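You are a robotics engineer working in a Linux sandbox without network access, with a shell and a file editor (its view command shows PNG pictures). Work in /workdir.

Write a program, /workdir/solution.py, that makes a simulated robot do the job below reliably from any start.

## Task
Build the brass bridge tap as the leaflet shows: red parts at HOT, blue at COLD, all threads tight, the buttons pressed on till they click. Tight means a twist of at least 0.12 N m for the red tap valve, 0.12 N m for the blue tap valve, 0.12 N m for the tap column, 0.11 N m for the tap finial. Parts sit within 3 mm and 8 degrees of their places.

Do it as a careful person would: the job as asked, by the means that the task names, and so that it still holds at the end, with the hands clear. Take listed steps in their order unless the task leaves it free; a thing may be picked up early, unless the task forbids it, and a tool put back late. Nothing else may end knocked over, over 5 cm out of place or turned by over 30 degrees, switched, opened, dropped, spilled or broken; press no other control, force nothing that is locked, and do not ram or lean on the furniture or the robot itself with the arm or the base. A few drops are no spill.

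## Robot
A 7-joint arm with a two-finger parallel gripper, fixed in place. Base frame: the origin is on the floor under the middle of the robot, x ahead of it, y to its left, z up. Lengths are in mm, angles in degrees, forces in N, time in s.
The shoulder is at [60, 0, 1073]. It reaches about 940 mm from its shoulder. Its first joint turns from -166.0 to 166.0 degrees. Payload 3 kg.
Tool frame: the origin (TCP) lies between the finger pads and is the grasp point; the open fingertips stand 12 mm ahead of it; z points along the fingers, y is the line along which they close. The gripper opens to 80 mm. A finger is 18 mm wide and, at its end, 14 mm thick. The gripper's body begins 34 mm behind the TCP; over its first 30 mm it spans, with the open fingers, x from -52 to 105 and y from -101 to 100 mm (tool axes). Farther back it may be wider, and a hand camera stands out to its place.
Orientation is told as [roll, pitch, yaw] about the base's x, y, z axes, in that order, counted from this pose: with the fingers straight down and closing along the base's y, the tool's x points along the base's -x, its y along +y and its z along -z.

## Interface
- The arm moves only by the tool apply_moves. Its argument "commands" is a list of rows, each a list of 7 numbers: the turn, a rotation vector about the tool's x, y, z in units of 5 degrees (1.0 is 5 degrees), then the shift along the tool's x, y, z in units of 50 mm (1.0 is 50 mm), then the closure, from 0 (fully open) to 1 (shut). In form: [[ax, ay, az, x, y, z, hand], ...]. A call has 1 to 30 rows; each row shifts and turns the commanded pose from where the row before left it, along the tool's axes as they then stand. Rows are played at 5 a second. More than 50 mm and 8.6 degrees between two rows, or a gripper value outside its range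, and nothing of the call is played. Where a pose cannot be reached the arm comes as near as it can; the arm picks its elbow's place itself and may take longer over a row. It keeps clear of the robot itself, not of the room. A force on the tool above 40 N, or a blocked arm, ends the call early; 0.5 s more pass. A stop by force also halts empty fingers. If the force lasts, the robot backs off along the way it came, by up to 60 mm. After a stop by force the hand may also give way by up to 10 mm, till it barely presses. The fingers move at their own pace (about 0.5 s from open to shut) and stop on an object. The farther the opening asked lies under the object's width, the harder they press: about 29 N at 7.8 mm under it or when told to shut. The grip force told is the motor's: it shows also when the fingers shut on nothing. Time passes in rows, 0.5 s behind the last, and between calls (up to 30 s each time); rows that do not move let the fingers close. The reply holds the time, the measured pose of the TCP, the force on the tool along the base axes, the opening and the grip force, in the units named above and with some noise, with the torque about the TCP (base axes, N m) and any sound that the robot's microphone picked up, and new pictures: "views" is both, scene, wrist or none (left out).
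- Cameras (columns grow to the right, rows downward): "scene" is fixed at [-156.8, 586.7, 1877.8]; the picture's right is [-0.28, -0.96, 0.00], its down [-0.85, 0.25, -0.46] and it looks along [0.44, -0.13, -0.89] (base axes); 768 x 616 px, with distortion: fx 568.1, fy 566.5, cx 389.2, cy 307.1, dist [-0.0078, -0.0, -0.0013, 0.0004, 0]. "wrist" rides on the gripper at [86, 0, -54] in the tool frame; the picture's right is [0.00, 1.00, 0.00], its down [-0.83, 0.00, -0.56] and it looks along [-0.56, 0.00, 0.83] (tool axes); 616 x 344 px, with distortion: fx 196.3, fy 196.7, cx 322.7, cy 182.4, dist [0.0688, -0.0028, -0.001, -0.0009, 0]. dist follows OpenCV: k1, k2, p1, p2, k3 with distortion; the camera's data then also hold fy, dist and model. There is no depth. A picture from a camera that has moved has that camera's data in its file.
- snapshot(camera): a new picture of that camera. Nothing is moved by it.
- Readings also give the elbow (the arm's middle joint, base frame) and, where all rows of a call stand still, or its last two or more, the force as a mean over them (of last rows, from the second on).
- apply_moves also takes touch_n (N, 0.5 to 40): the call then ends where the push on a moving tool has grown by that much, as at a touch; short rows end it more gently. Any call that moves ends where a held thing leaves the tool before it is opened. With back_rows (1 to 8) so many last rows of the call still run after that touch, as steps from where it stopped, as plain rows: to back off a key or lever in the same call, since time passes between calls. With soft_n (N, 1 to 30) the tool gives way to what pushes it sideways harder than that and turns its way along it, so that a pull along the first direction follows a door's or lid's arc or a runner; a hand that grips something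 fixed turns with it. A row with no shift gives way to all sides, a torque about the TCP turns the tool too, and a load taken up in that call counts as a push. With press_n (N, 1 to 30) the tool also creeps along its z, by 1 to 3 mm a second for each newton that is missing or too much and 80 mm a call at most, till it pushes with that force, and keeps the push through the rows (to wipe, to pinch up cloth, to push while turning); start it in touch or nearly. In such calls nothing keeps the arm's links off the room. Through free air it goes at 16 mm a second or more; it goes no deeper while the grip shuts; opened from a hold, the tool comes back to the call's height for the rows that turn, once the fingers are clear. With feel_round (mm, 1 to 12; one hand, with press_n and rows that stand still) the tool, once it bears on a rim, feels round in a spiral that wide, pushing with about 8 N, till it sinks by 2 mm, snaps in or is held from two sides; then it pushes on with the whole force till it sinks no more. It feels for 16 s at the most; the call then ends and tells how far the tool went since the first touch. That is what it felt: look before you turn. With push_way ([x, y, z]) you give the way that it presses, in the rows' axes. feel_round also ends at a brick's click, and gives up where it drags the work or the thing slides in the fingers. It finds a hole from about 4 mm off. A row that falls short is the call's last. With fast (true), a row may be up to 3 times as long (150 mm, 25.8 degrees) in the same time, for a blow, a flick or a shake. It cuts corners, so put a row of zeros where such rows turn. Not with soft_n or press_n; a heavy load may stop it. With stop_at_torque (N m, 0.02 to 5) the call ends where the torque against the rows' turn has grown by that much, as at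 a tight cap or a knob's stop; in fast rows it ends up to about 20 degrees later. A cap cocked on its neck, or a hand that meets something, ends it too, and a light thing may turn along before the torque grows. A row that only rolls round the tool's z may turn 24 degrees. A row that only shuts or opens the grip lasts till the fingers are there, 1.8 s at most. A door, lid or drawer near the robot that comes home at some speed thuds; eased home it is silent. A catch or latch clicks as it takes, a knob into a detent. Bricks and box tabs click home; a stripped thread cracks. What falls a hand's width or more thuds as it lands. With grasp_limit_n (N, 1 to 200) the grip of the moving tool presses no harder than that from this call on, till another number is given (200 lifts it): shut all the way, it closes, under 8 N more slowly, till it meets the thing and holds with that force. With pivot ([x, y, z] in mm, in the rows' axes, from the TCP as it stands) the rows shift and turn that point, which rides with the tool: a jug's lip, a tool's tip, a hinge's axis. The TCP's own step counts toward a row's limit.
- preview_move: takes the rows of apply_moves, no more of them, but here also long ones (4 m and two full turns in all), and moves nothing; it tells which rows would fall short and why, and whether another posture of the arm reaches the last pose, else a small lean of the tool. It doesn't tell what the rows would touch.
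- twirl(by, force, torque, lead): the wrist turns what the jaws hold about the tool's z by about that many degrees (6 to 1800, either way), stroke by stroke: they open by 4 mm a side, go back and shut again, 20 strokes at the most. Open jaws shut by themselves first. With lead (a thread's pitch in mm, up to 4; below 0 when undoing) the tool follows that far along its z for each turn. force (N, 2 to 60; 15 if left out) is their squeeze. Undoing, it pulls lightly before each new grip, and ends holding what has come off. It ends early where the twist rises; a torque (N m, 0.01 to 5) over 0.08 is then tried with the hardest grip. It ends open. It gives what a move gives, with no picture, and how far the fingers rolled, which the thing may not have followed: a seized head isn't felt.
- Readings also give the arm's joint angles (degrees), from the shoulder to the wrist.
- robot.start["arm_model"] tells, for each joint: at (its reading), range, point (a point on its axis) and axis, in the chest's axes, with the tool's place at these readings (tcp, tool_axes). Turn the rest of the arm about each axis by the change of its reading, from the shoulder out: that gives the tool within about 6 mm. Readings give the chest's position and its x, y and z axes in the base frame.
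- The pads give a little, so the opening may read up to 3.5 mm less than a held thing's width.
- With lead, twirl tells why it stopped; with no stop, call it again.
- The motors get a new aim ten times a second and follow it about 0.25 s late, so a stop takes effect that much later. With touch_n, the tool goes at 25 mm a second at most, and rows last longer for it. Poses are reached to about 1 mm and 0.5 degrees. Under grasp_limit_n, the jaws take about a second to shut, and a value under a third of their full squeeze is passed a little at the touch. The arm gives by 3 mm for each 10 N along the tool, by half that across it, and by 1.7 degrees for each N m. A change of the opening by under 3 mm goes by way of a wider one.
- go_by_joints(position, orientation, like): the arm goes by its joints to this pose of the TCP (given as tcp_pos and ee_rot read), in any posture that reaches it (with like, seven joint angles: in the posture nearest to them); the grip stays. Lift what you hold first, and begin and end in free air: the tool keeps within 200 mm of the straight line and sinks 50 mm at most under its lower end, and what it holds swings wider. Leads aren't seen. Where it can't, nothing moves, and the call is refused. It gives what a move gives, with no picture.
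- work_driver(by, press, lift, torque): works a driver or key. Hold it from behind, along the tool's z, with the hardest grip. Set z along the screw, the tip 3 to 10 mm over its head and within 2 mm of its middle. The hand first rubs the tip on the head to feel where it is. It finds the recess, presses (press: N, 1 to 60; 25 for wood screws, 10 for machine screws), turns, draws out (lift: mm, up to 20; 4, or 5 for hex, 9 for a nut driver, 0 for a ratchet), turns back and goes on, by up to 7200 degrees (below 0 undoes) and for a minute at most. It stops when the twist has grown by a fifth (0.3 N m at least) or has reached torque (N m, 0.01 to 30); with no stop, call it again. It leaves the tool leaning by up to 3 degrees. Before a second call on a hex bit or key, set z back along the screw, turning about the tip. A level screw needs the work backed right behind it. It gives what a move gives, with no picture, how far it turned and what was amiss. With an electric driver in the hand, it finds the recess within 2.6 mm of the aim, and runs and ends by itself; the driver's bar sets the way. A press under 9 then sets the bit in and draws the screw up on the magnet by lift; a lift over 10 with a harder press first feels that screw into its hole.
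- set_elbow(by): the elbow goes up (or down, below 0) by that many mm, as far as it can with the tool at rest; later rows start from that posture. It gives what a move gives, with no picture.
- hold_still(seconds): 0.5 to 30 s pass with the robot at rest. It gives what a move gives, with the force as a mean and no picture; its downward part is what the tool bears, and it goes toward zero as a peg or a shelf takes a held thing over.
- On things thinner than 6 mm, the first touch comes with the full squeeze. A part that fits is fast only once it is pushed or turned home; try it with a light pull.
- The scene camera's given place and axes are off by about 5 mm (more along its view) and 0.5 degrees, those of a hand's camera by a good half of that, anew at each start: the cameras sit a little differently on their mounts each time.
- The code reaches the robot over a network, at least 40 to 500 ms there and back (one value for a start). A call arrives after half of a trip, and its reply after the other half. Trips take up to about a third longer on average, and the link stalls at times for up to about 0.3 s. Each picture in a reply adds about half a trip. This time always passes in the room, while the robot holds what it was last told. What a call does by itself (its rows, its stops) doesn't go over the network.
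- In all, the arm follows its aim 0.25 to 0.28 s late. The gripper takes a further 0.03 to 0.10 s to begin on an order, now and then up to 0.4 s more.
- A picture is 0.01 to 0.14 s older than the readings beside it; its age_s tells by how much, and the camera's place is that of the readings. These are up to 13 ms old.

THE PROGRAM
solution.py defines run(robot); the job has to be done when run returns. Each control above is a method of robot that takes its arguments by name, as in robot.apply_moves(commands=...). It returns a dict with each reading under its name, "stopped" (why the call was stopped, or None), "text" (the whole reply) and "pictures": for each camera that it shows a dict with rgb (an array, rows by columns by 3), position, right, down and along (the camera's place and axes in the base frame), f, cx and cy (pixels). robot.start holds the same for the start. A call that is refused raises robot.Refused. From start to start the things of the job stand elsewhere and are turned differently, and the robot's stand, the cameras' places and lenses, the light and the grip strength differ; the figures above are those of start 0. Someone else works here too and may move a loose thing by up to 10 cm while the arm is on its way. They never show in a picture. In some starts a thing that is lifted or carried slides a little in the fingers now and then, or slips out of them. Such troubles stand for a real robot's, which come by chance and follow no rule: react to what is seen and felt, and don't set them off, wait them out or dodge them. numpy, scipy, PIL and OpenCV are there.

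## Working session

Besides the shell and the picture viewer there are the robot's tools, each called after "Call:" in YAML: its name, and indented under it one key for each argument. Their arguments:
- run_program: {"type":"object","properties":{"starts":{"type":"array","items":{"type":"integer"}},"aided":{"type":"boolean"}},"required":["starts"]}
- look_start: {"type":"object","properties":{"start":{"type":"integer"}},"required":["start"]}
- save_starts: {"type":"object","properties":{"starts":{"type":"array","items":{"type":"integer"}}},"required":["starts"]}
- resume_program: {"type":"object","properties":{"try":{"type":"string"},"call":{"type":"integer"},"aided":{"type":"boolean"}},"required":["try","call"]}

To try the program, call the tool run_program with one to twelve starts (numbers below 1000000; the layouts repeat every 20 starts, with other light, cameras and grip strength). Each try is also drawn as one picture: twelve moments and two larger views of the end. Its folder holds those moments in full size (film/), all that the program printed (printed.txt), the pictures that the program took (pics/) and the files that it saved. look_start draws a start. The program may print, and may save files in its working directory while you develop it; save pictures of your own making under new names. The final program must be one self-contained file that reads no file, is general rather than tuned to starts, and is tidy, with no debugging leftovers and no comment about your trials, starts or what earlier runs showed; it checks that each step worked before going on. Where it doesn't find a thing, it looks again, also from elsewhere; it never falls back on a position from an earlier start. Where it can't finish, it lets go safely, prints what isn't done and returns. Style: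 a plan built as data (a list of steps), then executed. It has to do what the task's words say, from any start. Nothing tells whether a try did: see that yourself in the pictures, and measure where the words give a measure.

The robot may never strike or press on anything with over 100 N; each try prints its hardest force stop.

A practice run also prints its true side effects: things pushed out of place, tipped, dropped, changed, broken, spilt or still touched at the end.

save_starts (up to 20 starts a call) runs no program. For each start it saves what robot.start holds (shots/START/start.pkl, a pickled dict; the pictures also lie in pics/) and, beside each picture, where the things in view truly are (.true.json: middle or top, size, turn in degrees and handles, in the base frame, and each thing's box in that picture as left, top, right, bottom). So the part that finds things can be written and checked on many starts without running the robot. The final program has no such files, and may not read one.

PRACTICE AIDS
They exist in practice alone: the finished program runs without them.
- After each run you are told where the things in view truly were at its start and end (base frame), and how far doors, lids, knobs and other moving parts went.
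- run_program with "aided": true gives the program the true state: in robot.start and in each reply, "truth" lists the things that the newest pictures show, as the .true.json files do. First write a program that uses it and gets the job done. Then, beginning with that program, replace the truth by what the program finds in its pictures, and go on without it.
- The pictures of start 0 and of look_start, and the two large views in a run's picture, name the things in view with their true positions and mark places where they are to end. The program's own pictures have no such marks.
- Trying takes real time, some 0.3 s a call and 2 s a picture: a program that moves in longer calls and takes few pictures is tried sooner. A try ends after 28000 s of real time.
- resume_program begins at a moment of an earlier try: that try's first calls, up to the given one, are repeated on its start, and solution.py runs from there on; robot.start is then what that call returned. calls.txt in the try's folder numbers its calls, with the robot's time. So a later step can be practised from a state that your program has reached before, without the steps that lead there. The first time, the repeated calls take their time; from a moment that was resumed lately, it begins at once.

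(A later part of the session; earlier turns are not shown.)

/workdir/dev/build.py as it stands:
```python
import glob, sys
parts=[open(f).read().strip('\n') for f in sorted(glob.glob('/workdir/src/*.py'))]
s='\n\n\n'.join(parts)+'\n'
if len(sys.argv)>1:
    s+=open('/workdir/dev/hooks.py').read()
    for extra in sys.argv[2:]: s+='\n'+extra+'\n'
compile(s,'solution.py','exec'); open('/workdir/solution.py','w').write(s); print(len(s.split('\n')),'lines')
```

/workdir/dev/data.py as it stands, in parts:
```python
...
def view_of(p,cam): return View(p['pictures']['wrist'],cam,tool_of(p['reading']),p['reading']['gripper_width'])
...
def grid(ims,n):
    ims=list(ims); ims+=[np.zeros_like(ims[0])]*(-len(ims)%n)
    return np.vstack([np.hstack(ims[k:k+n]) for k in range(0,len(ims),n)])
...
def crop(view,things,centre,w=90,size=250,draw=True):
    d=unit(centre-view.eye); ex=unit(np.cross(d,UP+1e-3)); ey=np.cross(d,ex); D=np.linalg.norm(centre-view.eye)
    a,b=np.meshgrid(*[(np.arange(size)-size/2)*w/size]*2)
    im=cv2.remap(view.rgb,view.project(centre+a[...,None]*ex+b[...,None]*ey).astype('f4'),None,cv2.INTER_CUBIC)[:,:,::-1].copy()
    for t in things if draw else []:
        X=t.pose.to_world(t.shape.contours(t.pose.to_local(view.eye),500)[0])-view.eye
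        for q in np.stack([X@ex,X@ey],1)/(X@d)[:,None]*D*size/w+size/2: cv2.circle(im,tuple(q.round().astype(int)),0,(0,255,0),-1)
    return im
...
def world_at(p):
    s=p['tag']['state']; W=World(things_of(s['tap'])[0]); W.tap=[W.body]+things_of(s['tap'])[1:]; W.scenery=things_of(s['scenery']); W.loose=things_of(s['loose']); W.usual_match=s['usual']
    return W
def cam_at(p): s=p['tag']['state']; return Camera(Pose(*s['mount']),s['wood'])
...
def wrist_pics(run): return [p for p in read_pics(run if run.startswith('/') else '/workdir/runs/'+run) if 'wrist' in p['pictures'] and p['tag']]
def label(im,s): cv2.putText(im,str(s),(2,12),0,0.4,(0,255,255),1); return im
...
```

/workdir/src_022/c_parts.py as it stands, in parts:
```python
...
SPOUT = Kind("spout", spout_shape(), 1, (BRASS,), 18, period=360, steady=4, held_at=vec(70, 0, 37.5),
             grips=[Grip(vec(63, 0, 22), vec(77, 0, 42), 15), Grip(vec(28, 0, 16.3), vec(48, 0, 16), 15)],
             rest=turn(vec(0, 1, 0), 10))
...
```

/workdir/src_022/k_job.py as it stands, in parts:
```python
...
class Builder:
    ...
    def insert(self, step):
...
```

```bash
cd /workdir && cat src/d_vision.py src/e_fit.py
```

```text
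# ---------------------------------------------------------------- pictures

def finger_pieces(opening):
    """Convex point sets that enclose the two fingers, in the tool's frame."""
    gap = opening / 2
    tip = [(x, gap + y, z) for x in (-10, 10) for y in (-0.5, 15) for z in (-9, 13)]
    link = [(x, gap + y, z) for x in (-12, 12)
            for y, z in ((2, -8), (17, -8), (2, -22), (29, -30), (2, -48), (29, -48))]
    return [np.array(piece) * (1, side, 1) for piece in (tip, link) for side in (-1, 1)]


@dataclass
class Camera:
    """The correction of a camera's given place, and the table wood's colour as it sees it."""
    mount: Pose = field(default_factory=Pose)
    wood: np.ndarray = None


class View:
    """A picture with its camera, and per pixel the evidence for and against each material."""

    def __init__(self, picture, camera, tool=None, opening=None):
        self.rgb = np.ascontiguousarray(picture["rgb"])
        self.size = vec(self.rgb.shape[1], self.rgb.shape[0])
        self.matrix = np.array([[picture["f"], 0, picture["cx"]],
                                [0, picture.get("fy", picture["f"]), picture["cy"]], [0, 0, 1]])
        self.distortion = np.array(picture.get("dist", np.zeros(5)), float)
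        axes = np.column_stack([picture["right"], picture["down"], picture["along"]])
        self.given = Pose(picture["position"], Rotation.from_matrix(axes).as_matrix())
        self.camera, self.tool, self.opening = camera, tool, opening

    @property
    def pose(self):
        return self.given @ self.camera.mount

    @property
    def eye(self):
        return self.given.to_world(self.camera.mount.p)

    def project(self, points):
        """Pixels in the picture as taken; points behind the camera land outside it."""
        local = self.pose.to_local(points)
        x, y = np.moveaxis(np.clip(local[..., :2] / np.maximum(local[..., 2:], 1e-3), -2.2, 2.2), -1, 0)
        k1, k2, p1, p2, k3 = self.distortion
        r2 = x * x + y * y
        gain = 1 + r2 * (k1 + r2 * (k2 + r2 * k3))
        bent = np.stack([x * gain + 2 * p1 * x * y + p2 * (r2 + 2 * x * x),
                         y * gain + 2 * p2 * x * y + p1 * (r2 + 2 * y * y)], axis=-1)
        return np.where(local[..., 2:] > 1, bent * np.diag(self.matrix)[:2] + self.matrix[:2, 2], -1e3)

    def project_flat(self, points):
        """Pixels in the undistorted maps."""
        lens = (self.pose.R @ self.matrix.T).astype(np.float32)
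        rays = (points - self.eye.astype(np.float32)) @ lens
        return rays[..., :2] / np.maximum(rays[..., 2:], np.float32(1))

    def cells(self, points):
        """Flat indices into the maps; all that is out of view lands on their empty border."""
        pixels = self.project_flat(points) + np.float32(0.5)
        height, width = self.rgb.shape[:2]
        return (np.clip(pixels[..., 1], 0, height - 1).astype(np.int32) * width
                + np.clip(pixels[..., 0], 0, width - 1).astype(np.int32))

    def undistort(self, image):
        return cv2.undistort(image, self.matrix, self.distortion)

    def colours(self):
        """Per pixel the logarithms of brightness, of red to green and of green to blue."""
        logs = np.log(cv2.GaussianBlur(self.undistort(self.rgb.astype(np.float32)), (0, 0), 0.6) + 4)
        return np.dstack([logs.mean(2), logs[..., 0] - logs[..., 1], logs[..., 1] - logs[..., 2]])

    def silhouette(self, pieces, pose, margin=0.0):
        """Mask of convex pieces at a pose, widened by a margin in mm."""
        mask = np.zeros(self.rgb.shape[:2], np.uint8)
        seen_from = self.pose.inverse() @ pose
        for piece in pieces:
            local = seen_from.to_world(piece)
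            local = local[local[:, 2] > 8]
            if len(local):
                pixels = np.clip(local @ self.matrix[:2].T / local[:, 2:], -4000, 4000)
                outline = cv2.convexHull(np.round(pixels).astype(np.int32))
                cv2.fillConvexPoly(mask, outline, 1)
                rim = round(margin * self.matrix[0, 0] / local[:, 2].mean())
                if rim:
                    cv2.polylines(mask, [outline], True, 1, 2 * rim)
        return mask > 0

    @cached_property
    def open(self):
        """Where the maps show the room rather than the fingers or nothing."""
        shown = self.undistort(np.full(self.rgb.shape[:2], 255, np.uint8)) == 255
        shown[[0, -1]] = shown[:, [0, -1]] = False
        if self.tool is not None:
            shown &= ~self.silhouette(finger_pieces(self.opening), self.tool)
        return shown

    @cached_property
    def evidence(self):
        """One map a material, from -100 to 100, judged against the wood round each pixel."""
        colours = self.colours()
        offset = colours - (wood_colour([self]) if self.camera.wood is None else self.camera.wood)
        offset = offset.astype(np.float32)
        coarse = offset[::4, ::4]
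        woody = self.open[::4, ::4] * (np.abs(coarse) < (0.75, 0.07, 0.1)).all(2).astype(np.float32)
        local = (cv2.GaussianBlur(coarse * woody[..., None], (0, 0), 9)
                 / (cv2.GaussianBlur(woody, (0, 0), 9)[..., None] + 0.03))
        light, red, yellow = cv2.split(offset - cv2.resize(local, offset.shape[1::-1]))
        redness = ramp(red - 0.5 * np.maximum(yellow, 0), 0.27, 0.08)
        blueness = ramp(-yellow, 0.43, 0.08)
        grey = np.minimum.reduce([ramp(-yellow, 0.11, 0.06), ramp(-red, 0.04, 0.05), -blueness])
        golden = ramp(yellow + 0.1 * np.clip(light, -0.8, 0.4), 0.075, 0.055)
        gleam = np.minimum(ramp(light, 0.2, 0.1), 0)
        maps = np.empty((8, *light.shape), np.float32)
        maps[BRASS] = np.minimum(np.maximum(golden, np.minimum(gleam, ramp(yellow, -0.2, 0.05))), -redness)
        glare = (self.undistort(self.rgb)[..., :2] > (245, 228)).all(2)
        maps[BRASS][glare] = np.maximum(maps[BRASS][glare], 0.5)
        maps[WHITE] = np.minimum(grey, ramp(light, -0.5, 0.2))
        maps[BLACK] = np.minimum(np.maximum(grey, ramp(-light, 1.1, 0.3) * (red < 0.05)), ramp(-light, 0.3, 0.2))
        too_dark = np.minimum(ramp(-light, 0.7, 0.15), 0)
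        maps[RED], maps[BLUE] = np.maximum(redness, too_dark), np.maximum(blueness, too_dark)
        maps[WALNUT] = np.minimum.reduce([ramp(-light, 0.38, 0.15), ramp(red - 0.4 * yellow, 0.085, 0.04),
                                          -golden])
        maps[SHADED_BRASS] = np.maximum(maps[BRASS], maps[WALNUT])
        maps[WOOD] = np.minimum.reduce([ramp(light, -0.7, 0.2), -grey, -golden, -maps[WALNUT], -redness,
                                        -blueness])
        return (maps * np.where(maps > 0, 100, 60) * self.open).astype(np.int8)

    def explain(self, thing, margin=2.0):
        """Wipes a known thing from the evidence, so that it counts neither for nor against others."""
        covered = self.silhouette(thing.shape.pieces, thing.pose, margin)
        self.evidence[:, covered] = 0
        self.open[covered] = False

    def forget(self):
        """Undoes every explain."""
        self.__dict__.pop("evidence", None)
        self.__dict__.pop("open", None)

    def shows(self, points):
        return self.open.ravel()[self.cells(points)]


def wood_colour(views):
    """The commonest colour among the bright, yellowish pixels."""
    pixels = np.vstack([view.colours()[::3, ::3][view.open[::3, ::3]] for view in views])
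    pixels = pixels[pixels[:, 2] > np.percentile(pixels[:, 2], 55)]
    return np.median(pixels[pixels[:, 0] > np.percentile(pixels[:, 0], 35)], axis=0)


class Grid:
    """A square of level cells round a point; rows run along y and columns along x."""

    def __init__(self, middle, reach, cell):
        self.cell = cell
        self.count = int(2 * reach / cell) + 1
        self.origin = np.asarray(middle[:2], float) - reach

    def place(self, row, column):
        return self.origin + np.stack([column, row], axis=-1) * self.cell

    def index(self, points):
        cells = np.clip((points[..., :2] - self.origin) / self.cell + 0.5, 0, self.count - 1).astype(np.int32)
        return cells[..., 1], cells[..., 0]

    def mosaic(self, views, z, maps, fewest=1.0):
        """The views' mean of some maps over the level z, and how many views show each cell."""
        total, seen = 0, 0
        for view in views:
            frame = np.column_stack([vec(self.cell, 0, 0), vec(0, self.cell, 0), vec(*self.origin, z) - view.eye])
            homography = view.matrix @ view.pose.R.T @ frame
            layers = [cv2.warpPerspective(layer.astype(np.float32), homography, (self.count, self.count),
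                                          flags=cv2.INTER_LINEAR | cv2.WARP_INVERSE_MAP)
                      for layer in (view.open, *maps(view))]
            steps = np.arange(self.count, dtype=np.float32)
            ahead = homography[2, 0] * steps + homography[2, 1] * steps[:, None] + homography[2, 2] > 1
            shown = ahead & (layers[0] > 0.99)
            total, seen = total + np.array(layers[1:]) * shown, seen + shown.astype(np.float32)
        return total / np.maximum(seen, fewest), seen
# ---------------------------------------------------------------- fitting shapes to pictures

SLIDE = np.eye(6)[:, :2]
SLIDE_AND_SPIN = np.eye(6)[:, [0, 1, 5]]
RISE = np.eye(6)[:, [2]]
RISE_AND_SPIN = np.eye(6)[:, [2, 5]]
UPRIGHT = np.eye(6)[:, [0, 1, 2, 5]]
FREE = np.eye(6)


@dataclass
class Edges:
    """Contour points of a thing in a view, and how many pixels off the picture's edges lie."""
    points: np.ndarray
    normals: np.ndarray
    scale: np.ndarray
    offset: np.ndarray
    strength: np.ndarray
    share_in_view: float

    @property
    def matching(self):
        return self.strength * np.exp(-self.offset ** 2)


def contrast_of(slope):
    """The strength of a change of colour, in which hue counts for more than brightness."""
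    grey = slope.mean(-1, keepdims=True)
    return np.sqrt(grey[..., 0] ** 2 + 6 * ((slope - grey) ** 2).sum(-1))


def edge_shares(thing, view, poses):
    """For many poses near a thing's own, the share of its contours that would lie on edges."""
    points, normals, _, _ = thing.shape.contours(thing.pose.to_local(view.eye), 600)
    seen = view.shows(thing.pose.to_world(points))
    points, normals = points[seen], normals[seen]
    across = unit(view.project_flat(thing.pose.to_world(points + normals))
                  - view.project_flat(thing.pose.to_world(points)))
    picture = np.sqrt(cv2.GaussianBlur(view.undistort(view.rgb.astype(np.float32)), (0, 0), 1.0))
    cells = view.cells(np.array([pose.to_world(points) for pose in poses], np.float32))
    slope = sum(cv2.Sobel(picture, cv2.CV_32F, *order).reshape(-1, 3)[cells] / 8 * across[:, [axis]]
                for axis, order in enumerate(((1, 0), (0, 1))))
    return np.minimum(contrast_of(slope) / 0.35, 1).sum(1) / max(len(points), 1)


def measure_edges(thing, view, reach, others=()):
    shape, pose = thing.shape, thing.pose
    points, normals, materials, outline = shape.contours(pose.to_local(view.eye),
                                                         int(np.clip(shape.radius * 9, 200, 700)))
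    points, normals = pose.to_world(points), normals @ pose.R.T
    pixels = view.project(points)
    keep = view.shows(points) & np.all((pixels > reach + 3) & (pixels < view.size - reach - 4), axis=1)
    for other in others:
        if other is not thing:
            keep[keep] = ~other.hides(points[keep] + normals[keep] * 0.5, view.eye)
    if not keep.any():
        return None
    points, normals, pixels = points[keep], normals[keep], pixels[keep]
    outward = view.project(points + normals) - pixels
    across, scale = unit(outward)[:, None], np.linalg.norm(outward, axis=1)
    steps = np.arange(-reach - 1, reach + 1.01, 0.5)
    line = pixels[:, None] + steps[:, None] * across
    profile = sum(np.sqrt(cv2.remap(view.rgb, (line + side * across[..., ::-1] * (1, -1)).astype(np.float32),
                                    None, cv2.INTER_LINEAR), dtype=np.float32) for side in (-1, 0, 1)) / 3
    contrast = contrast_of(profile[:, 2:] - profile[:, :-2])
    steps = steps[1:-1]
    inner, outer = (view.evidence.ravel()[
        view.cells(points[:, None] + normals[:, None] * ((steps + side) / scale[:, None])[..., None])
        + materials[keep, None] * view.open.size].astype(float) for side in (-2, 2))
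    fitting = np.exp(outline[keep, None] * (inner - outer) / 160)
    best = np.clip((contrast * fitting * np.exp(-0.5 * (steps / reach) ** 2)).argmax(1), 1, len(steps) - 2)
    before, peak, after = (contrast[np.arange(len(best)), best + k] for k in (-1, 0, 1))
    offset = steps[best] + 0.5 * np.clip(0.5 * (before - after) / np.minimum(before - 2 * peak + after, -1e-6), -1, 1)
    strength = np.clip(peak / 0.8, 0, 1) ** 2 * (peak >= before) * (peak >= after)
    return Edges(points, normals, scale, offset, strength, keep.mean())


def fit_edges(things, views, freedoms, reaches=(3, 2, 2, 1.5, 1.5), others=(), camera=None):
    """Moves the things as one, in the ways given, till their contours lie on the pictures' edges.

    With a camera, its mount is corrected along with them. Tells the share of contours that match.
    """
    count = freedoms.shape[1]
    match = 0.0
    for reach in reaches:
        centre = things[0].centre
        rows, offsets, strengths = [], [], []
        for thing, view in itertools.product(things, views):
            edges = measure_edges(thing, view, reach, [*things, *others])
            if edges is None:
                continue
            levers = np.radians(np.cross(edges.points - centre, edges.normals))
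            row = np.hstack([edges.normals, levers]) @ freedoms
            if camera is not None:
                levers = np.radians(np.cross(edges.points - view.eye, edges.normals))
                row = np.hstack([row, -edges.normals @ view.pose.R, -levers @ view.pose.R])
            rows.append(row * edges.scale[:, None])
            offsets.append(edges.offset)
            strengths.append(edges.strength)
        if not rows:
            return 0.0
        rows, offsets, strengths = np.vstack(rows), np.concatenate(offsets), np.concatenate(strengths)
        match = np.mean(strengths * np.exp(-offsets ** 2))
        weighted = rows.T * strengths / (1 + (3 * offsets / reach) ** 2)
        step = np.linalg.solve(weighted @ rows + 0.05 * np.eye(rows.shape[1]), weighted @ offsets)
        motion = freedoms @ step[:count]
        for thing in things:
            thing.pose = thing.pose.turned(turns(motion[3:]), centre).moved(motion[:3])
        if camera is not None:
            camera.mount = camera.mount @ Pose(step[-6:-3], turns(step[-3:]))
    return match


class Witnesses:
    """The views that show a place best, for scoring what may stand there."""

    def __init__(self, views, place, most=5, spread=9.0):
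        ring = place + spread * vec((0, 0, 0), (1, 0, 0), (-1, 0, 0), (0, 1, 0), (0, -1, 0))
        weights = np.array([view.shows(ring).mean() / np.linalg.norm(view.eye - place) for view in views])
        order = [i for i in np.argsort(-weights)[:most] if weights[i] > 0]
        self.views = [views[i] for i in order]
        self.weights = weights[order] / max(weights[order].sum(), 1e-9)
        self.place = place

    def areas(self, shape, positions, rotations):
        """For each pose, the area in mm2 that agrees less that which does not, and all in view."""
        points, materials, shown = shape.patches
        rotations = np.asarray(rotations, np.float32)
        placed = points @ rotations.transpose(0, 2, 1) + np.asarray(positions, np.float32)[:, None]
        net, whole = np.zeros(len(placed)), np.zeros(len(placed))
        for view, weight in zip(self.views, self.weights):
            area = shown[np.argmax((view.eye - self.place) @ rotations @ SIGHT_LINES.T, axis=1)]
            cells = view.cells(placed)
            net += weight / 100 * dot(area, view.evidence.ravel()[cells + materials * view.open.size])
            whole += weight * dot(area, view.open.ravel()[cells])
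        return net, whole

    def area(self, thing):
        return self.areas(thing.shape, [thing.pose.p], [thing.pose.R])[0][0]

    def weight(self, thing):
        """A thing's area, discounted by the share of it that does not agree."""
        net, whole = self.areas(thing.shape, [thing.pose.p], [thing.pose.R])
        return max(net[0], 0) ** 2 / max(whole[0], 40.0)

    def agreement(self, thing, others=()):
        """From -1 to 1, how well a thing has the colours that it should where others do not hide it."""
        points, materials, shown = thing.shape.patches
        points = thing.pose.to_world(points)
        net, whole = 0.0, 0.0
        for view, weight in zip(self.views, self.weights):
            area = weight * shown[np.argmax((view.eye - self.place) @ thing.pose.R @ SIGHT_LINES.T)]
            for other in others:
                area[other.hides(points + 1.5 * unit(view.eye - points), view.eye)] = 0
            cells = view.cells(points)
            net += area @ view.evidence.ravel()[cells + materials * view.open.size] / 100
            whole += area @ view.open.ravel()[cells]
        return net / max(whole, 40.0)

    def clarity(self, thing, others):
        """The share of a thing's contours that show as edges, mainly in the second best view."""
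        edges = [measure_edges(thing, view, 1.5, others) for view in self.views]
        shares = sorted([0, 0] + [found.matching.mean() * found.share_in_view for found in edges if found])
        return (shares[-1] + 2 * shares[-2]) / 3

    def on_wood(self):
        """The share of a ring round the place that shows wood or brass, as the table does."""
        ring = self.place + np.insert(circle(24) * 25, 2, 0, axis=1)
        return sum(weight * np.mean(view.evidence[[WOOD, WALNUT, BRASS]].reshape(3, -1)[:, view.cells(ring)].max(0) > 0)
                   for view, weight in zip(self.views, self.weights))

    def climb(self, shape, pose, floor, spread=1.0, rounds=7, freedoms=FREE):
        """Improves a pose by trying ever closer ones round it; gives its score and the pose."""
        sizes = np.where(freedoms[3:].any(0), min(14, 260 / shape.radius), 3.5) * spread
        noise = np.random.default_rng(0).standard_normal((rounds, 24, len(sizes))) * sizes @ freedoms.T
        centre, R = pose.to_world(shape.centre), pose.R
        for number, draws in enumerate(noise):
            steps = np.vstack([np.zeros(6), draws, -draws]) * 0.78 ** number
            rotations = turns(steps[:, 3:]) @ R
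            positions = centre + steps[:, :3] - rotations @ shape.centre
            sunk = floor - positions[:, 2] - (rotations[:, 2] @ shape.patches[0].T).min(1)
            scores = self.areas(shape, positions, rotations)[0] - 15 * np.maximum(sunk - 1, 0)
            step = steps[np.argsort(-scores)[:6]].mean(0)
            centre, R = centre + step[:3], turns(step[3:]) @ R
        pose = Pose(centre - R @ shape.centre, R)
        return self.areas(shape, [pose.p], [R])[0][0], pose

    def rate(self, kind, options, others=(), by_colour=True):
        """Fits each (pose, freedoms) to the edges; gives the things and their merits."""
        things = [Thing(kind, pose) for pose, _ in options]
        matches = np.array([fit_edges([thing], self.views, freedoms, (2.5, 2, 1.5, 1.5), others)
                            for thing, (_, freedoms) in zip(things, options)])
        areas = np.array([self.area(thing) for thing in things])
        return things, by_colour * areas / max(areas.max(), 100) + 1.5 * matches


def attitudes(kind):
    """Rotations that cover the ways in which a part can stand, lean or lie."""
    if kind is SPOUT:
        tips = [turn(vec(0, 1, 0), 7)] + [turn(vec(1, 0, 0), roll) for roll in (-100, -75, 75, 100)]
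        return np.array([rot_z(yaw) @ tip for tip in tips for yaw in range(0, 360, 8)])
    if kind.shape.radius > 30 and not kind.flips:
        tilts, step = (0, 88, 102), 10
    else:
        tilts, step = ((0, 30, 55, 90) if kind.flips else (0, 35, 70, 100, 130, 180)), 30
    spins = range(0, 90, 18) if kind is HANDLE else (0,)
    return np.array([turn(level(way), tilt) @ rot_z(spin) for tilt in tilts for spin in spins
                     for way in (range(0, 360, step) if tilt % 180 else (0,))])


def guesses(kind, witnesses, floor, count):
    """The best few clearly different poses of a part at the witnesses' place, with their scores."""
    rotations = attitudes(kind)
    positions = witnesses.place - rotations[:, :, 2] * kind.anchor
    clearance = positions[:, 2] + (rotations[:, 2] @ kind.shape.patches[0].T).min(1) - floor
    options = [positions + UP * (support - clearance)[:, None] for support in (0, 12, 22)]
    positions, rotations = np.vstack(options), np.tile(rotations, (3, 1, 1))
    scores = witnesses.areas(kind.shape, positions, rotations)[0]
    chosen = []
    for i in np.argsort(-scores):
        pose = Pose(positions[i], rotations[i])
        differ = (pose.angle_to if kind is SPOUT else lambda other: angle_between(pose.axis, other.axis))
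        if all(differ(other) > 50 for _, other in chosen):
            chosen.append((scores[i], pose))
            if len(chosen) == count:
                break
    return chosen


def find_on_post(kind, poses, views, others, spin_matters):
    """Fits a part from the first and the likeliest of some poses on a post; gives a score and its pose."""
    witnesses = Witnesses(views, poses[0].at(kind.anchor), spread=15)
    if not witnesses.views:
        return 0.0, None
    scores = witnesses.areas(kind.shape, [pose.p for pose in poses], [pose.R for pose in poses])[0]
    freedoms = RISE_AND_SPIN if spin_matters else RISE
    options = [(poses[i], freedoms) for i in [0, *np.argsort(-scores)[:7]]]
    options.append((witnesses.climb(kind.shape, options[1][0], -np.inf)[1], FREE))
    things, merits = witnesses.rate(kind, options, others)
    merits[0] += 0.05
    merits[-1] -= 0.25 if len(views) > 1 and things[-1].pose.tilt > 8 else np.inf
    merits[[thing.pose.p[2] < poses[0].p[2] - 4 for thing in things]] = -np.inf
    if np.isinf(merits.max()):
        return 0.0, None
    best = things[merits.argmax()]
    match = fit_edges([best], views, freedoms, (1.5,), others)
    return match + witnesses.agreement(best, others), best.pose


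def shows_in_bore(place, views, body):
    """Whether something that is not brass lies at a place down in one of the body's bores."""
    disc = place + np.insert(np.vstack([circle(16) * radius for radius in (2.5, 5.5, 7.5)]), 2, 0, axis=1)
    brass = []
    for view in views:
        seen = view.shows(disc) & ~body.hides(disc, view.eye)
        brass.extend(view.evidence[BRASS].ravel()[view.cells(disc[seen])])
    return len(brass) > 8 and np.mean(brass) < 25


def match_pattern(grid, layers, patterns, reach, yaws):
    """Best level placement of a pattern: one function of its own x and y for each layer."""
    steps = np.arange(-round(reach / grid.cell), round(reach / grid.cell) + 1) * grid.cell
    east, north = np.meshgrid(steps, steps)
    best = (-np.inf, None, None)
    for yaw in yaws:
        c, s = level(yaw)[:2]
        kernels = [pattern(c * east + s * north, c * north - s * east).astype(np.float32) for pattern in patterns]
        scores = sum(cv2.filter2D(layer, -1, kernel, borderType=cv2.BORDER_CONSTANT)
                     for layer, kernel in zip(layers, kernels)) / sum(np.abs(k).sum() for k in kernels)
        cell = np.unravel_index(scores.argmax(), scores.shape)
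        if scores[cell] > best[0]:
            best = (scores[cell], grid.place(*cell), yaw)
    return best


def outside(x, y, length, width):
    """How far points lie outside a rectangle; negative inside."""
    return np.maximum(np.abs(x) - length / 2, np.abs(y) - width / 2)


def spot_body(views, grid, floor):
    """A dark plate ringed by pale wood; the score and the pose, save for a half turn."""
    layers, _ = grid.mosaic(views, floor + BASE_SIZE[2], lambda view: view.evidence[[WALNUT]] / 100)
    plate = lambda x, y: (outside(x, y, *BASE_SIZE[:2]) < 0) - 1.0 * (np.abs(outside(x, y, *BASE_SIZE[:2]) - 22) < 14)
    walnut = np.where(layers[0] == 0, 0.15, (layers[0] + 0.6) / 1.6).astype(np.float32)
    score, place, yaw = match_pattern(grid, [walnut], [plate], 190, range(0, 180, 5))
    return score, Pose((*place, floor), rot_z(yaw))


def face_labels(pose, views):
    """The body's pose or its half turn, whichever has the red and the blue label in their places."""
    patch = np.array(list(itertools.product(range(-24, 25, 4), range(-8, 9, 4), [0])))

    def labels(candidate):
        return sum(np.maximum(view.evidence[colour].ravel()[view.cells(candidate.to_world(patch + place))], 0).sum()
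                   for colour, place in LABEL_PLACES.items() for view in views)
    return max(pose, pose @ Pose(R=rot_z(180)), key=labels)


def spot_leaflet(views, grid, floor, robot_place):
    """Its lower edge is a strip of paper with wood in front of it and beside it."""
    layers, _ = grid.mosaic(views, floor + 3, lambda view: view.evidence[[WHITE, WOOD]] / 100)
    paper = lambda x, y: 1.5 * (outside(x, y - 15, LEAFLET_WIDTH, 30) < 0)
    wood = lambda x, y: (1.0 * (outside(x, y + 12, LEAFLET_WIDTH, 24) < 0)
                         + 4.0 * (outside(np.abs(x) - LEAFLET_WIDTH / 2 - 22, y, 40, 16) < 0) - paper(x, y))
    away = round(heading(vec(*grid.place(grid.count / 2, grid.count / 2), 0) - robot_place)) - 90
    score, place, yaw = match_pattern(grid, layers, [paper, wood], 260, range(away - 60, away + 61, 3))
    return score, Pose((*place, floor), rot_z(yaw))


def spot_board(views, grid, floor, size):
    """A board's top is lighter than the shadow along its foot."""
    def rims(view):
        light = view.colours()[..., 0]
        return [np.clip(light - cv2.GaussianBlur(light, (0, 0), 4), -0.1, 0.05) * 10]
    layers, _ = grid.mosaic(views, floor + size[2] - 2, rims)
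    band = lambda x, y: (1.0 * (np.abs(outside(x, y, *size[:2]) + 5) < 3)
                         - (np.abs(outside(x, y, *size[:2]) - 2) < 3))
    score, place, yaw = match_pattern(grid, layers, [band], np.hypot(*size[:2]) / 2 + 8, np.arange(0, 180, 2.5))
    return score, Pose((*place, floor), rot_z(yaw))


def spot_colours(views, place, reach, floor):
    """(strength, colour, witnesses) for each small patch on the table on whose colour the views agree."""
    colours, heights = [BRASS, WHITE, BLACK, RED, BLUE], (6, 14, 24, 34, 46)
    grid = Grid(place, reach + 10, 3.0)
    volume = np.array([grid.mosaic(views, floor + height, lambda view: np.maximum(view.evidence[colours], 0) / 100,
                                   fewest=2.0)[0] for height in heights])
    fine, coarse = (ndimage.gaussian_filter(volume, (0, 0, mm / grid.cell, mm / grid.cell)) for mm in (4, 24))
    volume = fine - coarse * np.where(np.equal(colours, BRASS), 0, 2.0)[:, None, None]
    seeds = []
    for colour, layers in zip(colours, volume.swapaxes(0, 1)):
        best = layers.max(0)
        peaks = (best == ndimage.maximum_filter(best, int(22 / grid.cell))) & (best > 0.17)
        for row, column in np.argwhere(peaks):
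            witnesses = Witnesses(views, vec(*grid.place(row, column), floor + heights[layers[:, row, column].argmax()]))
            if np.linalg.norm((witnesses.place - place)[:2]) < reach and witnesses.on_wood() > 0.5:
                seeds.append((best[row, column], colour, witnesses))
    return seeds
```

```bash
cd /workdir && cat tmp/y1.py; cat dev/data.py; cat dev/hooks.py; ls runs | tail -30; cat dev/tr.sh; cat dev/ed.py
```

```text
import sys; sys.path.insert(0,'/workdir/dev')
from plot import *
for run in sys.argv[1:]:
    S=states(run); print(run)
    for s in S[-9:]:
        T={}
        for u in s['truth'] or []: T.setdefault(u['name'],[]).append(u)
        W=world_at(s); sp=[t for t in W.tap if t.kind is SPOUT]
        b=T.get('bridge tap body',[None])[0]; u=T.get('swan spout',[None])[0]
        if b and u: print(s['n'],s['tag']['by'][:2],'body',b['yaw'],b['centre'],round(W.body.pose.yaw,1),'spout',u['yaw'],u['centre'],u['tilt'],sp and round(sp[0].pose.yaw+90,1),[h['yaw'] for h in T.get('cross handle',[])])
import sys; sys.path.insert(0,'/workdir/dev')
from load import *
from logrobot import read_pics
np.set_printoptions(suppress=True,linewidth=200)
NAMES={'bridge tap body':BODY,'valve seat':SEAT,'valve cover':COVER,'cross handle':HANDLE,'spout seal':SEAL,'swan spout':SPOUT,'red tap valve':RED_VALVE,'blue tap valve':BLUE_VALVE,
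 'red tap button':RED_BUTTON,'blue tap button':BLUE_BUTTON,'tap column':COLUMN,'tap finial':FINIAL,'parts block':BLOCK,'parts board':BOARD,'leaflet':LEAFLET}
def tool_of(rd): return Pose(rd['tcp_pos'],Rotation.from_euler('xyz',rd['ee_rot'],degrees=True).as_matrix()@DOWNWARD)
def view_of(p,cam): return View(p['pictures']['wrist'],cam,tool_of(p['reading']),p['reading']['gripper_width'])
def survey_views(n,cam): return [view_of(p,cam) for p in read_pics(f'/workdir/runs/011_start{n}')[:13]]
def grid(ims,n):
    ims=list(ims); ims+=[np.zeros_like(ims[0])]*(-len(ims)%n)
    return np.vstack([np.hstack(ims[k:k+n]) for k in range(0,len(ims),n)])
def paint(view):
    col=np.array([(0,200,255),(0,0,0),(255,255,255),(90,90,90),(0,0,255),(255,80,0),(120,0,120),(0,90,0)],'f4')
    return np.clip(np.tensordot(np.maximum(view.evidence,0)/100,col,(0,0)),0,255).astype('u1')
def outline(view,things,im=None,col=(0,255,0)):
    im=view.rgb[:,:,::-1].copy() if im is None else im
    z=im.shape[1]/view.rgb.shape[1]
    for t in things:
        X=t.shape.contours(t.pose.to_local(view.eye),600)[0]
        for q in view.project(t.pose.to_world(X)):
            if abs(q).max()<2000: cv2.circle(im,tuple(((q+0.5)*z-0.5).round().astype(int)),0,col,-1)
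    return im
def crop(view,things,centre,w=90,size=250,draw=True):
    d=unit(centre-view.eye); ex=unit(np.cross(d,UP+1e-3)); ey=np.cross(d,ex); D=np.linalg.norm(centre-view.eye)
    a,b=np.meshgrid(*[(np.arange(size)-size/2)*w/size]*2)
    im=cv2.remap(view.rgb,view.project(centre+a[...,None]*ex+b[...,None]*ey).astype('f4'),None,cv2.INTER_CUBIC)[:,:,::-1].copy()
    for t in things if draw else []:
        X=t.pose.to_world(t.shape.contours(t.pose.to_local(view.eye),500)[0])-view.eye
        for q in np.stack([X@ex,X@ey],1)/(X@d)[:,None]*D*size/w+size/2: cv2.circle(im,tuple(q.round().astype(int)),0,(0,255,0),-1)
    return im
KN={k.name:k for k in PARTS+[BODY,LEAFLET,BOARD,BLOCK,PEG]}
def ortho(R): return Rotation.from_matrix(R).as_matrix()
def things_of(ts): return [Thing(KN[a],Pose(b,ortho(c))) for a,b,c in ts]
def world_at(p):
    s=p['tag']['state']; W=World(things_of(s['tap'])[0]); W.tap=[W.body]+things_of(s['tap'])[1:]; W.scenery=things_of(s['scenery']); W.loose=things_of(s['loose']); W.usual_match=s['usual']
    return W
def cam_at(p): s=p['tag']['state']; return Camera(Pose(*s['mount']),s['wood'])
def held_at(p): h=things_of(p['tag']['state']['held']); return h[0] if h else None
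def wrist_pics(run): return [p for p in read_pics(run if run.startswith('/') else '/workdir/runs/'+run) if 'wrist' in p['pictures'] and p['tag']]
def label(im,s): cv2.putText(im,str(s),(2,12),0,0.4,(0,255,255),1); return im
def vs_truth(t,truth):
    c=[u for u in truth if NAMES.get(u['name']) is t.kind]
    if not c: return 999,0,None
    u=min(c,key=lambda u:np.linalg.norm(t.centre-u['centre'])); tt=min(u['tilt'],180-u['tilt']) if t.kind.flips else u['tilt']
    return np.linalg.norm((t.centre-u['centre']-vec(.7,0,.3))*(1,1,0.5)),t.pose.tilt-tt,u


# ================= practice hooks
import sys, time, pickle, json, traceback
sys.path.insert(0, '/workdir/dev')
from logrobot import Logged
_plain_run = run
NAMES = {'bridge tap body': BODY, 'valve seat': SEAT, 'valve cover': COVER, 'cross handle': HANDLE, 'spout seal': SEAL, 'swan spout': SPOUT,
         'red tap valve': RED_VALVE, 'blue tap valve': BLUE_VALVE, 'red tap button': RED_BUTTON, 'blue tap button': BLUE_BUTTON,
         'tap column': COLUMN, 'tap finial': FINIAL}
_S = {}
def _fmt(x): return np.array2string(np.round(np.asarray(x, float), 1), separator=',', suppress_small=True).replace(' ', '')
def _vs_truth(t):
    c = [u for u in (_S['r'].seen or []) if NAMES.get(u['name']) is t.kind]
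    s = f"{t.kind.name} c={_fmt(t.centre)} tilt={t.pose.tilt:.0f} m={t.clarity:.2f}"
    if c:
        u = min(c, key=lambda u: np.linalg.norm(t.centre - u['centre'])); s += f" err={_fmt(t.centre - u['centre'])} truetilt={u['tilt']}"
    return s
def _state():
    h = _S.get('hand')
    if not h: return None
    w = h.world; d = lambda ts: [(t.kind.name, t.pose.p, t.pose.R) for t in ts]
    return dict(n=_S['r'].n, tap=d(w.tap), scenery=d(w.scenery), loose=d(w.loose), held=d([h.held] if h.held else []), usual=w.usual_match,
                mount=(h.arm.camera.mount.p, h.arm.camera.mount.R), wood=h.arm.camera.wood, width=h.arm.width, held_width=h.held_width)
def _hook(owner, name, after=None, before=None):
    old = owner[name] if isinstance(owner, dict) else getattr(owner, name)
    def new(*a, **k):
        if before: _S['r'].say(f'> {name}', before(*a, **k))
        t0 = time.process_time(); out = old(*a, **k)
        if after: _S['r'].say(f'< {name}', after(out, *a, **k), f'cpu={time.process_time() - t0:.1f}')
        return out
    owner.__setitem__(name, new) if isinstance(owner, dict) else setattr(owner, name, new)
def _held(h): return f"held p={_fmt(h.held.pose.p)} tilt={_fmt(Rotation.from_matrix(swing(-UP, h.held.pose.axis)).as_rotvec(degrees=True))}"
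_old_init = Hand.__init__
def _init(s, *a): _old_init(s, *a); _S['hand'] = s
Hand.__init__ = _init
_old_look = Arm.look
def _look(s):
    f = sys._getframe(1); names = []
    while f and len(names) < 4:
        if f.f_code.co_name not in ('new', 'look_from', 'look_round', '<listcomp>'): names.append(f.f_code.co_name)
        f = f.f_back
    _S['r'].tag = dict(by=names, step=_S.get('step'), state=_state()); return _old_look(s)
Arm.look = _look
def _begin(s, step):
    _S['step'] = PLAN.index(step); return f"======== {_S['step']} {step} t={s.arm.reply['time']} cpu={time.process_time():.0f}"
_hook(Builder, 'carry_out', before=_begin)
_hook(globals(), 'locate_tap', lambda o, w, v: _vs_truth(w.body))
_hook(globals(), 'feel_height', lambda o, h: h.world.floor)
_hook(globals(), 'calibrate', lambda o, w, c, *a: f"{o:.2f} {_vs_truth(w.body)} mount={_fmt(c.mount.p)}")
def _surveyed(h, arm):
    pickle.dump(h.world.bare_spots, open('bare.pkl', 'wb'))
    return f"missing={[k.name for k in h.world.missing()]} spots={len(h.world.bare_spots)}"
_hook(globals(), 'survey', _surveyed)
_hook(Hand, 'inspect', lambda o, *a, **k: o and _vs_truth(o))
_old_review = Hand.review
def _review(s, views, place, reach):
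    pickle.dump(dict(n=_S['r'].n, count=len(views), place=place, reach=reach, state=_state()), open('reviews.pkl', 'ab')); _old_review(s, views, place, reach)
Hand.review = _review
_hook(Hand, 'sweep', before=lambda s, *a: '')
_hook(Hand, 'look_about', lambda o, s, p: [k.name for k in s.world.missing()], lambda s, p: _fmt(p))
_hook(World, 'oddities', lambda o, *a: _fmt(o))
_hook(Hand, 'find_tap', before=lambda s: '')
_hook(Hand, 'unwind', lambda o, s: s.arm.reply['joint angles'], lambda s: s.arm.reply['joint angles'])
_hook(Hand, 'pick', lambda o, s, t, g: f"{_held(s)} w={s.held_width}", lambda s, t, g: f"{t.kind.name} cost={g.cost:.1f} open={g.opening} lean={angle_between((t.pose @ g.tool).axis, -UP):.0f}")
_hook(Hand, 'slide', lambda o, s, t, g: _vs_truth(t), lambda s, t, g: _fmt(g.slide))
_hook(Hand, 'measure_held', lambda o, s, *a, **k: _held(s))
_hook(Hand, 'put_down', lambda o, s, *a: _vs_truth(s.world.loose[-1]), lambda s, *a: '')
_hook(World, 'track_tap', lambda o, s, *a, **k: f"{o} p={_fmt(s.body.pose.p)} yaw={s.body.pose.yaw:.2f}")
_hook(Builder, 'shift', before=lambda s, t, *a, **k: t.kind.name)
_plain_foot = Builder.foot_height
def _gauged(o, s, step, views):
    if o is None: return f'{step} None views={len(views)}'
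    a, b = s.spins(step, o)
    return f'{step} dz={o.p[2] - s.world.floor - step.home:.1f} yaw={a - b:.1f} tilt={o.tilt:.0f} views={len(views)}'
_hook(Builder, 'gauge', _gauged)
_hook(Builder, 'retake', before=lambda s, t: str(t))
_hook(Builder, 'lower', lambda o, s, *a, **k: f"{o} foot={_plain_foot(s):.1f}")
_print = print
def print(*a): _S['r'].say('PRINT', *a); _print(*a)
def run(robot):
    _S['r'] = r = Logged(robot)
    pickle.dump(robot.start, open('start.pkl', 'wb'))
    try:
        _plain_run(r)
    except Exception:
        r.say(traceback.format_exc()); _print(traceback.format_exc()[-600:])
    import resource
    r.say('end cpu', time.process_time(), 'MB', resource.getrusage(resource.RUSAGE_SELF).ru_maxrss // 1024)
019_start51
019_start55
019_start65
020_start51
020_start55
020_start65
021_start32
021_start34
021_start36
021_start37
021_start39
021_start43
021_start53
021_start61
021_start67
021_start75
021_start89
021_start90
022_start49
022_start50
022_start60
022_start62
022_start64
022_start66
022_start68
022_start72
022_start73
022_start74
022_start77
022_start79
#!/bin/bash
# trace summary: tr.sh run [from-step] [to-step] [width]
awk -v a="${2:--1}" -v b="${3:-99}" 'BEGIN{s=-1} /========/{s=$5} s>=a && s<=b' $1/trace.txt | grep -E "^#|twirl|stopped|heard|reach|press" | sed 's/the force on the tool changed by as much as was asked.*got/TOUCH/; s/apply_ comma/n/; s/; the commanded pose is now the measured one//; s/ cpu=0\.[0-9]$//; s/ r=\[[^]]*\]//; s/mean force: \[[^]]*\]//' | cut -c1-${4:-220}
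def sub(name,old,new,count=1):
    p=f'/workdir/src/{name}.py'; s=open(p).read()
    assert s.count(old)>=1,(name,old[:70]); assert count!=1 or s.count(old)==1,('many',name,old[:70])
    open(p,'w').write(s.replace(old,new))
def swap(name,start,end,new):
    """replaces from the line containing start up to (not including) end"""
    p=f'/workdir/src/{name}.py'; s=open(p).read(); assert s.count(start)==1,(s.count(start),start)
    i=s.index(start); j=s.index(end,i+len(start)) if end else len(s)
    open(p,'w').write(s[:i]+new+s[j:])
```

```bash
cd /workdir && cat dev/plot.py | head -50; cat tmp/states.py; ls runs | sed 's/_start.*//' | uniq -c; python tmp/y1.py 022_start72 022_start60
```

```text
import sys; sys.path.insert(0,'/workdir/dev')
from data import *
def states(run): return pickle.load(open(f'/workdir/tmp/states/{run}.pkl','rb'))
def setup(run,n=0,step=None):
    S=[s for s in states(run) if s['tag']['state'] and s['n']>=n and (step is None or s['tag']['step']==step)]
    W=world_at(S[0]); W.bare_spots=pickle.load(open(f'/workdir/runs/{run}/bare.pkl','rb'))
    return W,Kinematics(pickle.load(open(f'/workdir/runs/{run}/start.pkl','rb'))),S[0]
def top(W,tools=(),extra=(),centre=None,span=900,size=900,spots=True):
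    c=W.body.pose.p if centre is None else centre; im=np.full((size,size,3),235,'u1')
    px=lambda P:np.stack([size/2-(P[...,1]-c[1])*size/span,size/2-(P[...,0]-c[0])*size/span],-1).round().astype(int)
    if spots:
        for q in px(W.bare_spots): cv2.circle(im,tuple(q),1,(200,200,200),-1)
    P=np.vstack([t.surface for t in [*W.things,*extra]]); P=P[np.argsort(P[:,2])]
    col=cv2.applyColorMap(np.clip((P[:,2]-W.floor)*1.0,0,255).astype('u1')[:,None],cv2.COLORMAP_JET)[:,0]
    for q,k in zip(px(P),col): cv2.circle(im,tuple(q),1,k.tolist(),-1)
    for t in W.loose: cv2.putText(im,t.kind.name,tuple(px(t.centre)+8),0,0.35,(0,0,0),1)
    for T in tools:
        for q in px(T.to_world(np.vstack([HAND_POINTS[HAND_POINTS[:,2]>-60],finger_points(30,30)[::5]]))): cv2.circle(im,tuple(q),1,(255,0,255),-1)
    return im
# keeps the light part of every run's pictures: states, readings, truth
import sys,os,glob,pickle; sys.path.insert(0,'/workdir/dev')
from logrobot import read_pics
os.makedirs('tmp/states',exist_ok=True)
for f in sorted(glob.glob('runs/0[12]*_start*/pics.pkl')):
    run=f.split('/')[1]
    if run<'013' or os.path.exists(f'tmp/states/{run}.pkl'): continue
    out=[dict(n=p['n'],tag=p['tag'],truth=p['truth'],reading=p['reading']) for p in read_pics('runs/'+run) if p['tag'] and 'wrist' in p['pictures']]
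    pickle.dump(out,open(f'tmp/states/{run}.pkl','wb'))
      1 002
      1 003
      6 004
      1 005
      1 006
      1 007
      2 008
      1 009
      1 010
     10 011
      2 012
      4 013
      3 014
      6 015
      8 016
      1 017
      1 018
      3 019
      3 020
     12 021
     12 022
022_start72
479 ['examine', 'carry_out'] body -42.0 [299.0, 537.0, 949.0] -41.9 spout -34.0 [261.0, 480.0, 1093.0] 0 -35.9 [48.0, 48.0]
481 ['examine', 'carry_out'] body -42.0 [299.0, 537.0, 949.0] -41.9 spout -34.0 [261.0, 480.0, 1093.0] 0 -35.9 [48.0, 48.0]
492 ['withdraw', 'carry_out'] body -42.0 [299.0, 537.0, 949.0] -41.6 spout -39.0 [255.0, 484.0, 1093.0] 0 -35.8 [48.0, 48.0]
494 ['disturbed', 'build'] body -42.0 [299.0, 537.0, 949.0] -41.5 spout -39.0 [255.0, 484.0, 1093.0] 0 -41.0 [48.0, 48.0]
496 ['disturbed', 'build'] body -42.0 [299.0, 537.0, 949.0] -41.5 spout -39.0 [255.0, 484.0, 1093.0] 0 -41.0 [48.0, 48.0]
498 ['examine', 'carry_out'] body -42.0 [299.0, 537.0, 949.0] -41.7 spout -39.0 [255.0, 484.0, 1093.0] 0 -41.9 [48.0, 48.0]
500 ['examine', 'carry_out'] body -42.0 [299.0, 537.0, 949.0] -41.7 spout -39.0 [255.0, 484.0, 1093.0] 0 -41.9 [48.0, 48.0]
502 ['disturbed', 'build'] body -42.0 [299.0, 537.0, 949.0] -41.8 spout -39.0 [255.0, 484.0, 1093.0] 0 -41.9 [48.0, 48.0]
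504 ['disturbed', 'build'] body -42.0 [299.0, 537.0, 949.0] -41.8 spout -39.0 [255.0, 484.0, 1093.0] 0 -41.9 [48.0, 48.0]
022_start60
472 ['inspect', 'fetch'] body -27.0 [494.0, 594.0, 949.0] -27.2 spout -4.0 [490.0, 524.0, 1091.0] 2 -2.7 [58.0, -26.0]
480 ['aim', 'insert'] body -27.0 [494.0, 594.0, 949.0] -27.2 spout -4.0 [490.0, 524.0, 1091.0] 2 -2.7 [58.0, -26.0]
487 ['aim', 'insert'] body -27.0 [494.0, 594.0, 949.0] -27.1 spout -5.0 [489.0, 524.0, 1091.0] 2 -2.7 [58.0, -26.0]
499 ['withdraw', 'carry_out'] body -27.0 [494.0, 594.0, 949.0] -27.2 spout -12.0 [480.0, 526.0, 1093.0] 0 -2.7 [58.0, -26.0]
501 ['examine', 'carry_out'] body -27.0 [494.0, 594.0, 949.0] -27.2 spout -12.0 [480.0, 526.0, 1093.0] 0 -2.7 [58.0, -26.0]
503 ['examine', 'carry_out'] body -27.0 [494.0, 594.0, 949.0] -27.2 spout -12.0 [480.0, 526.0, 1093.0] 0 -2.7 [58.0, -26.0]
514 ['withdraw', 'carry_out'] body -27.0 [494.0, 594.0, 949.0] -27.1 spout -26.0 [464.0, 532.0, 1093.0] 0 -9.3 [58.0, -26.0]
516 ['disturbed', 'build'] body -27.0 [494.0, 594.0, 949.0] -27.3 spout -26.0 [464.0, 532.0, 1093.0] 0 -27.4 [58.0, -26.0]
518 ['disturbed', 'build'] body -27.0 [494.0, 594.0, 949.0] -27.3 spout -26.0 [464.0, 532.0, 1093.0] 0 -27.4 [58.0, -26.0]
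```

```bash
cd /workdir && python dev/build.py dev >/dev/null; cat > tmp/y2.py <<'E'
import sys; sys.path.insert(0,'/workdir/dev')
from plot import *
run=sys.argv[1]; ns=list(map(int,sys.argv[2:]))
P={p['n']:p for p in wrist_pics(run)}
ims=[]
for n in ns:
    p=P[n]; W=world_at(p); v=view_of(p,cam_at(p))
    sp=[t for t in W.tap if t.kind is SPOUT][0]
    ims+= [label(crop(v,W.tap,sp.centre,w=240,size=480,draw=d),n) for d in (False,True)]
cv2.imwrite('tmp/o.png',grid(ims,4))
E
python tmp/y2.py 022_start72 498 500 502 504
```

```text
(no output)
```

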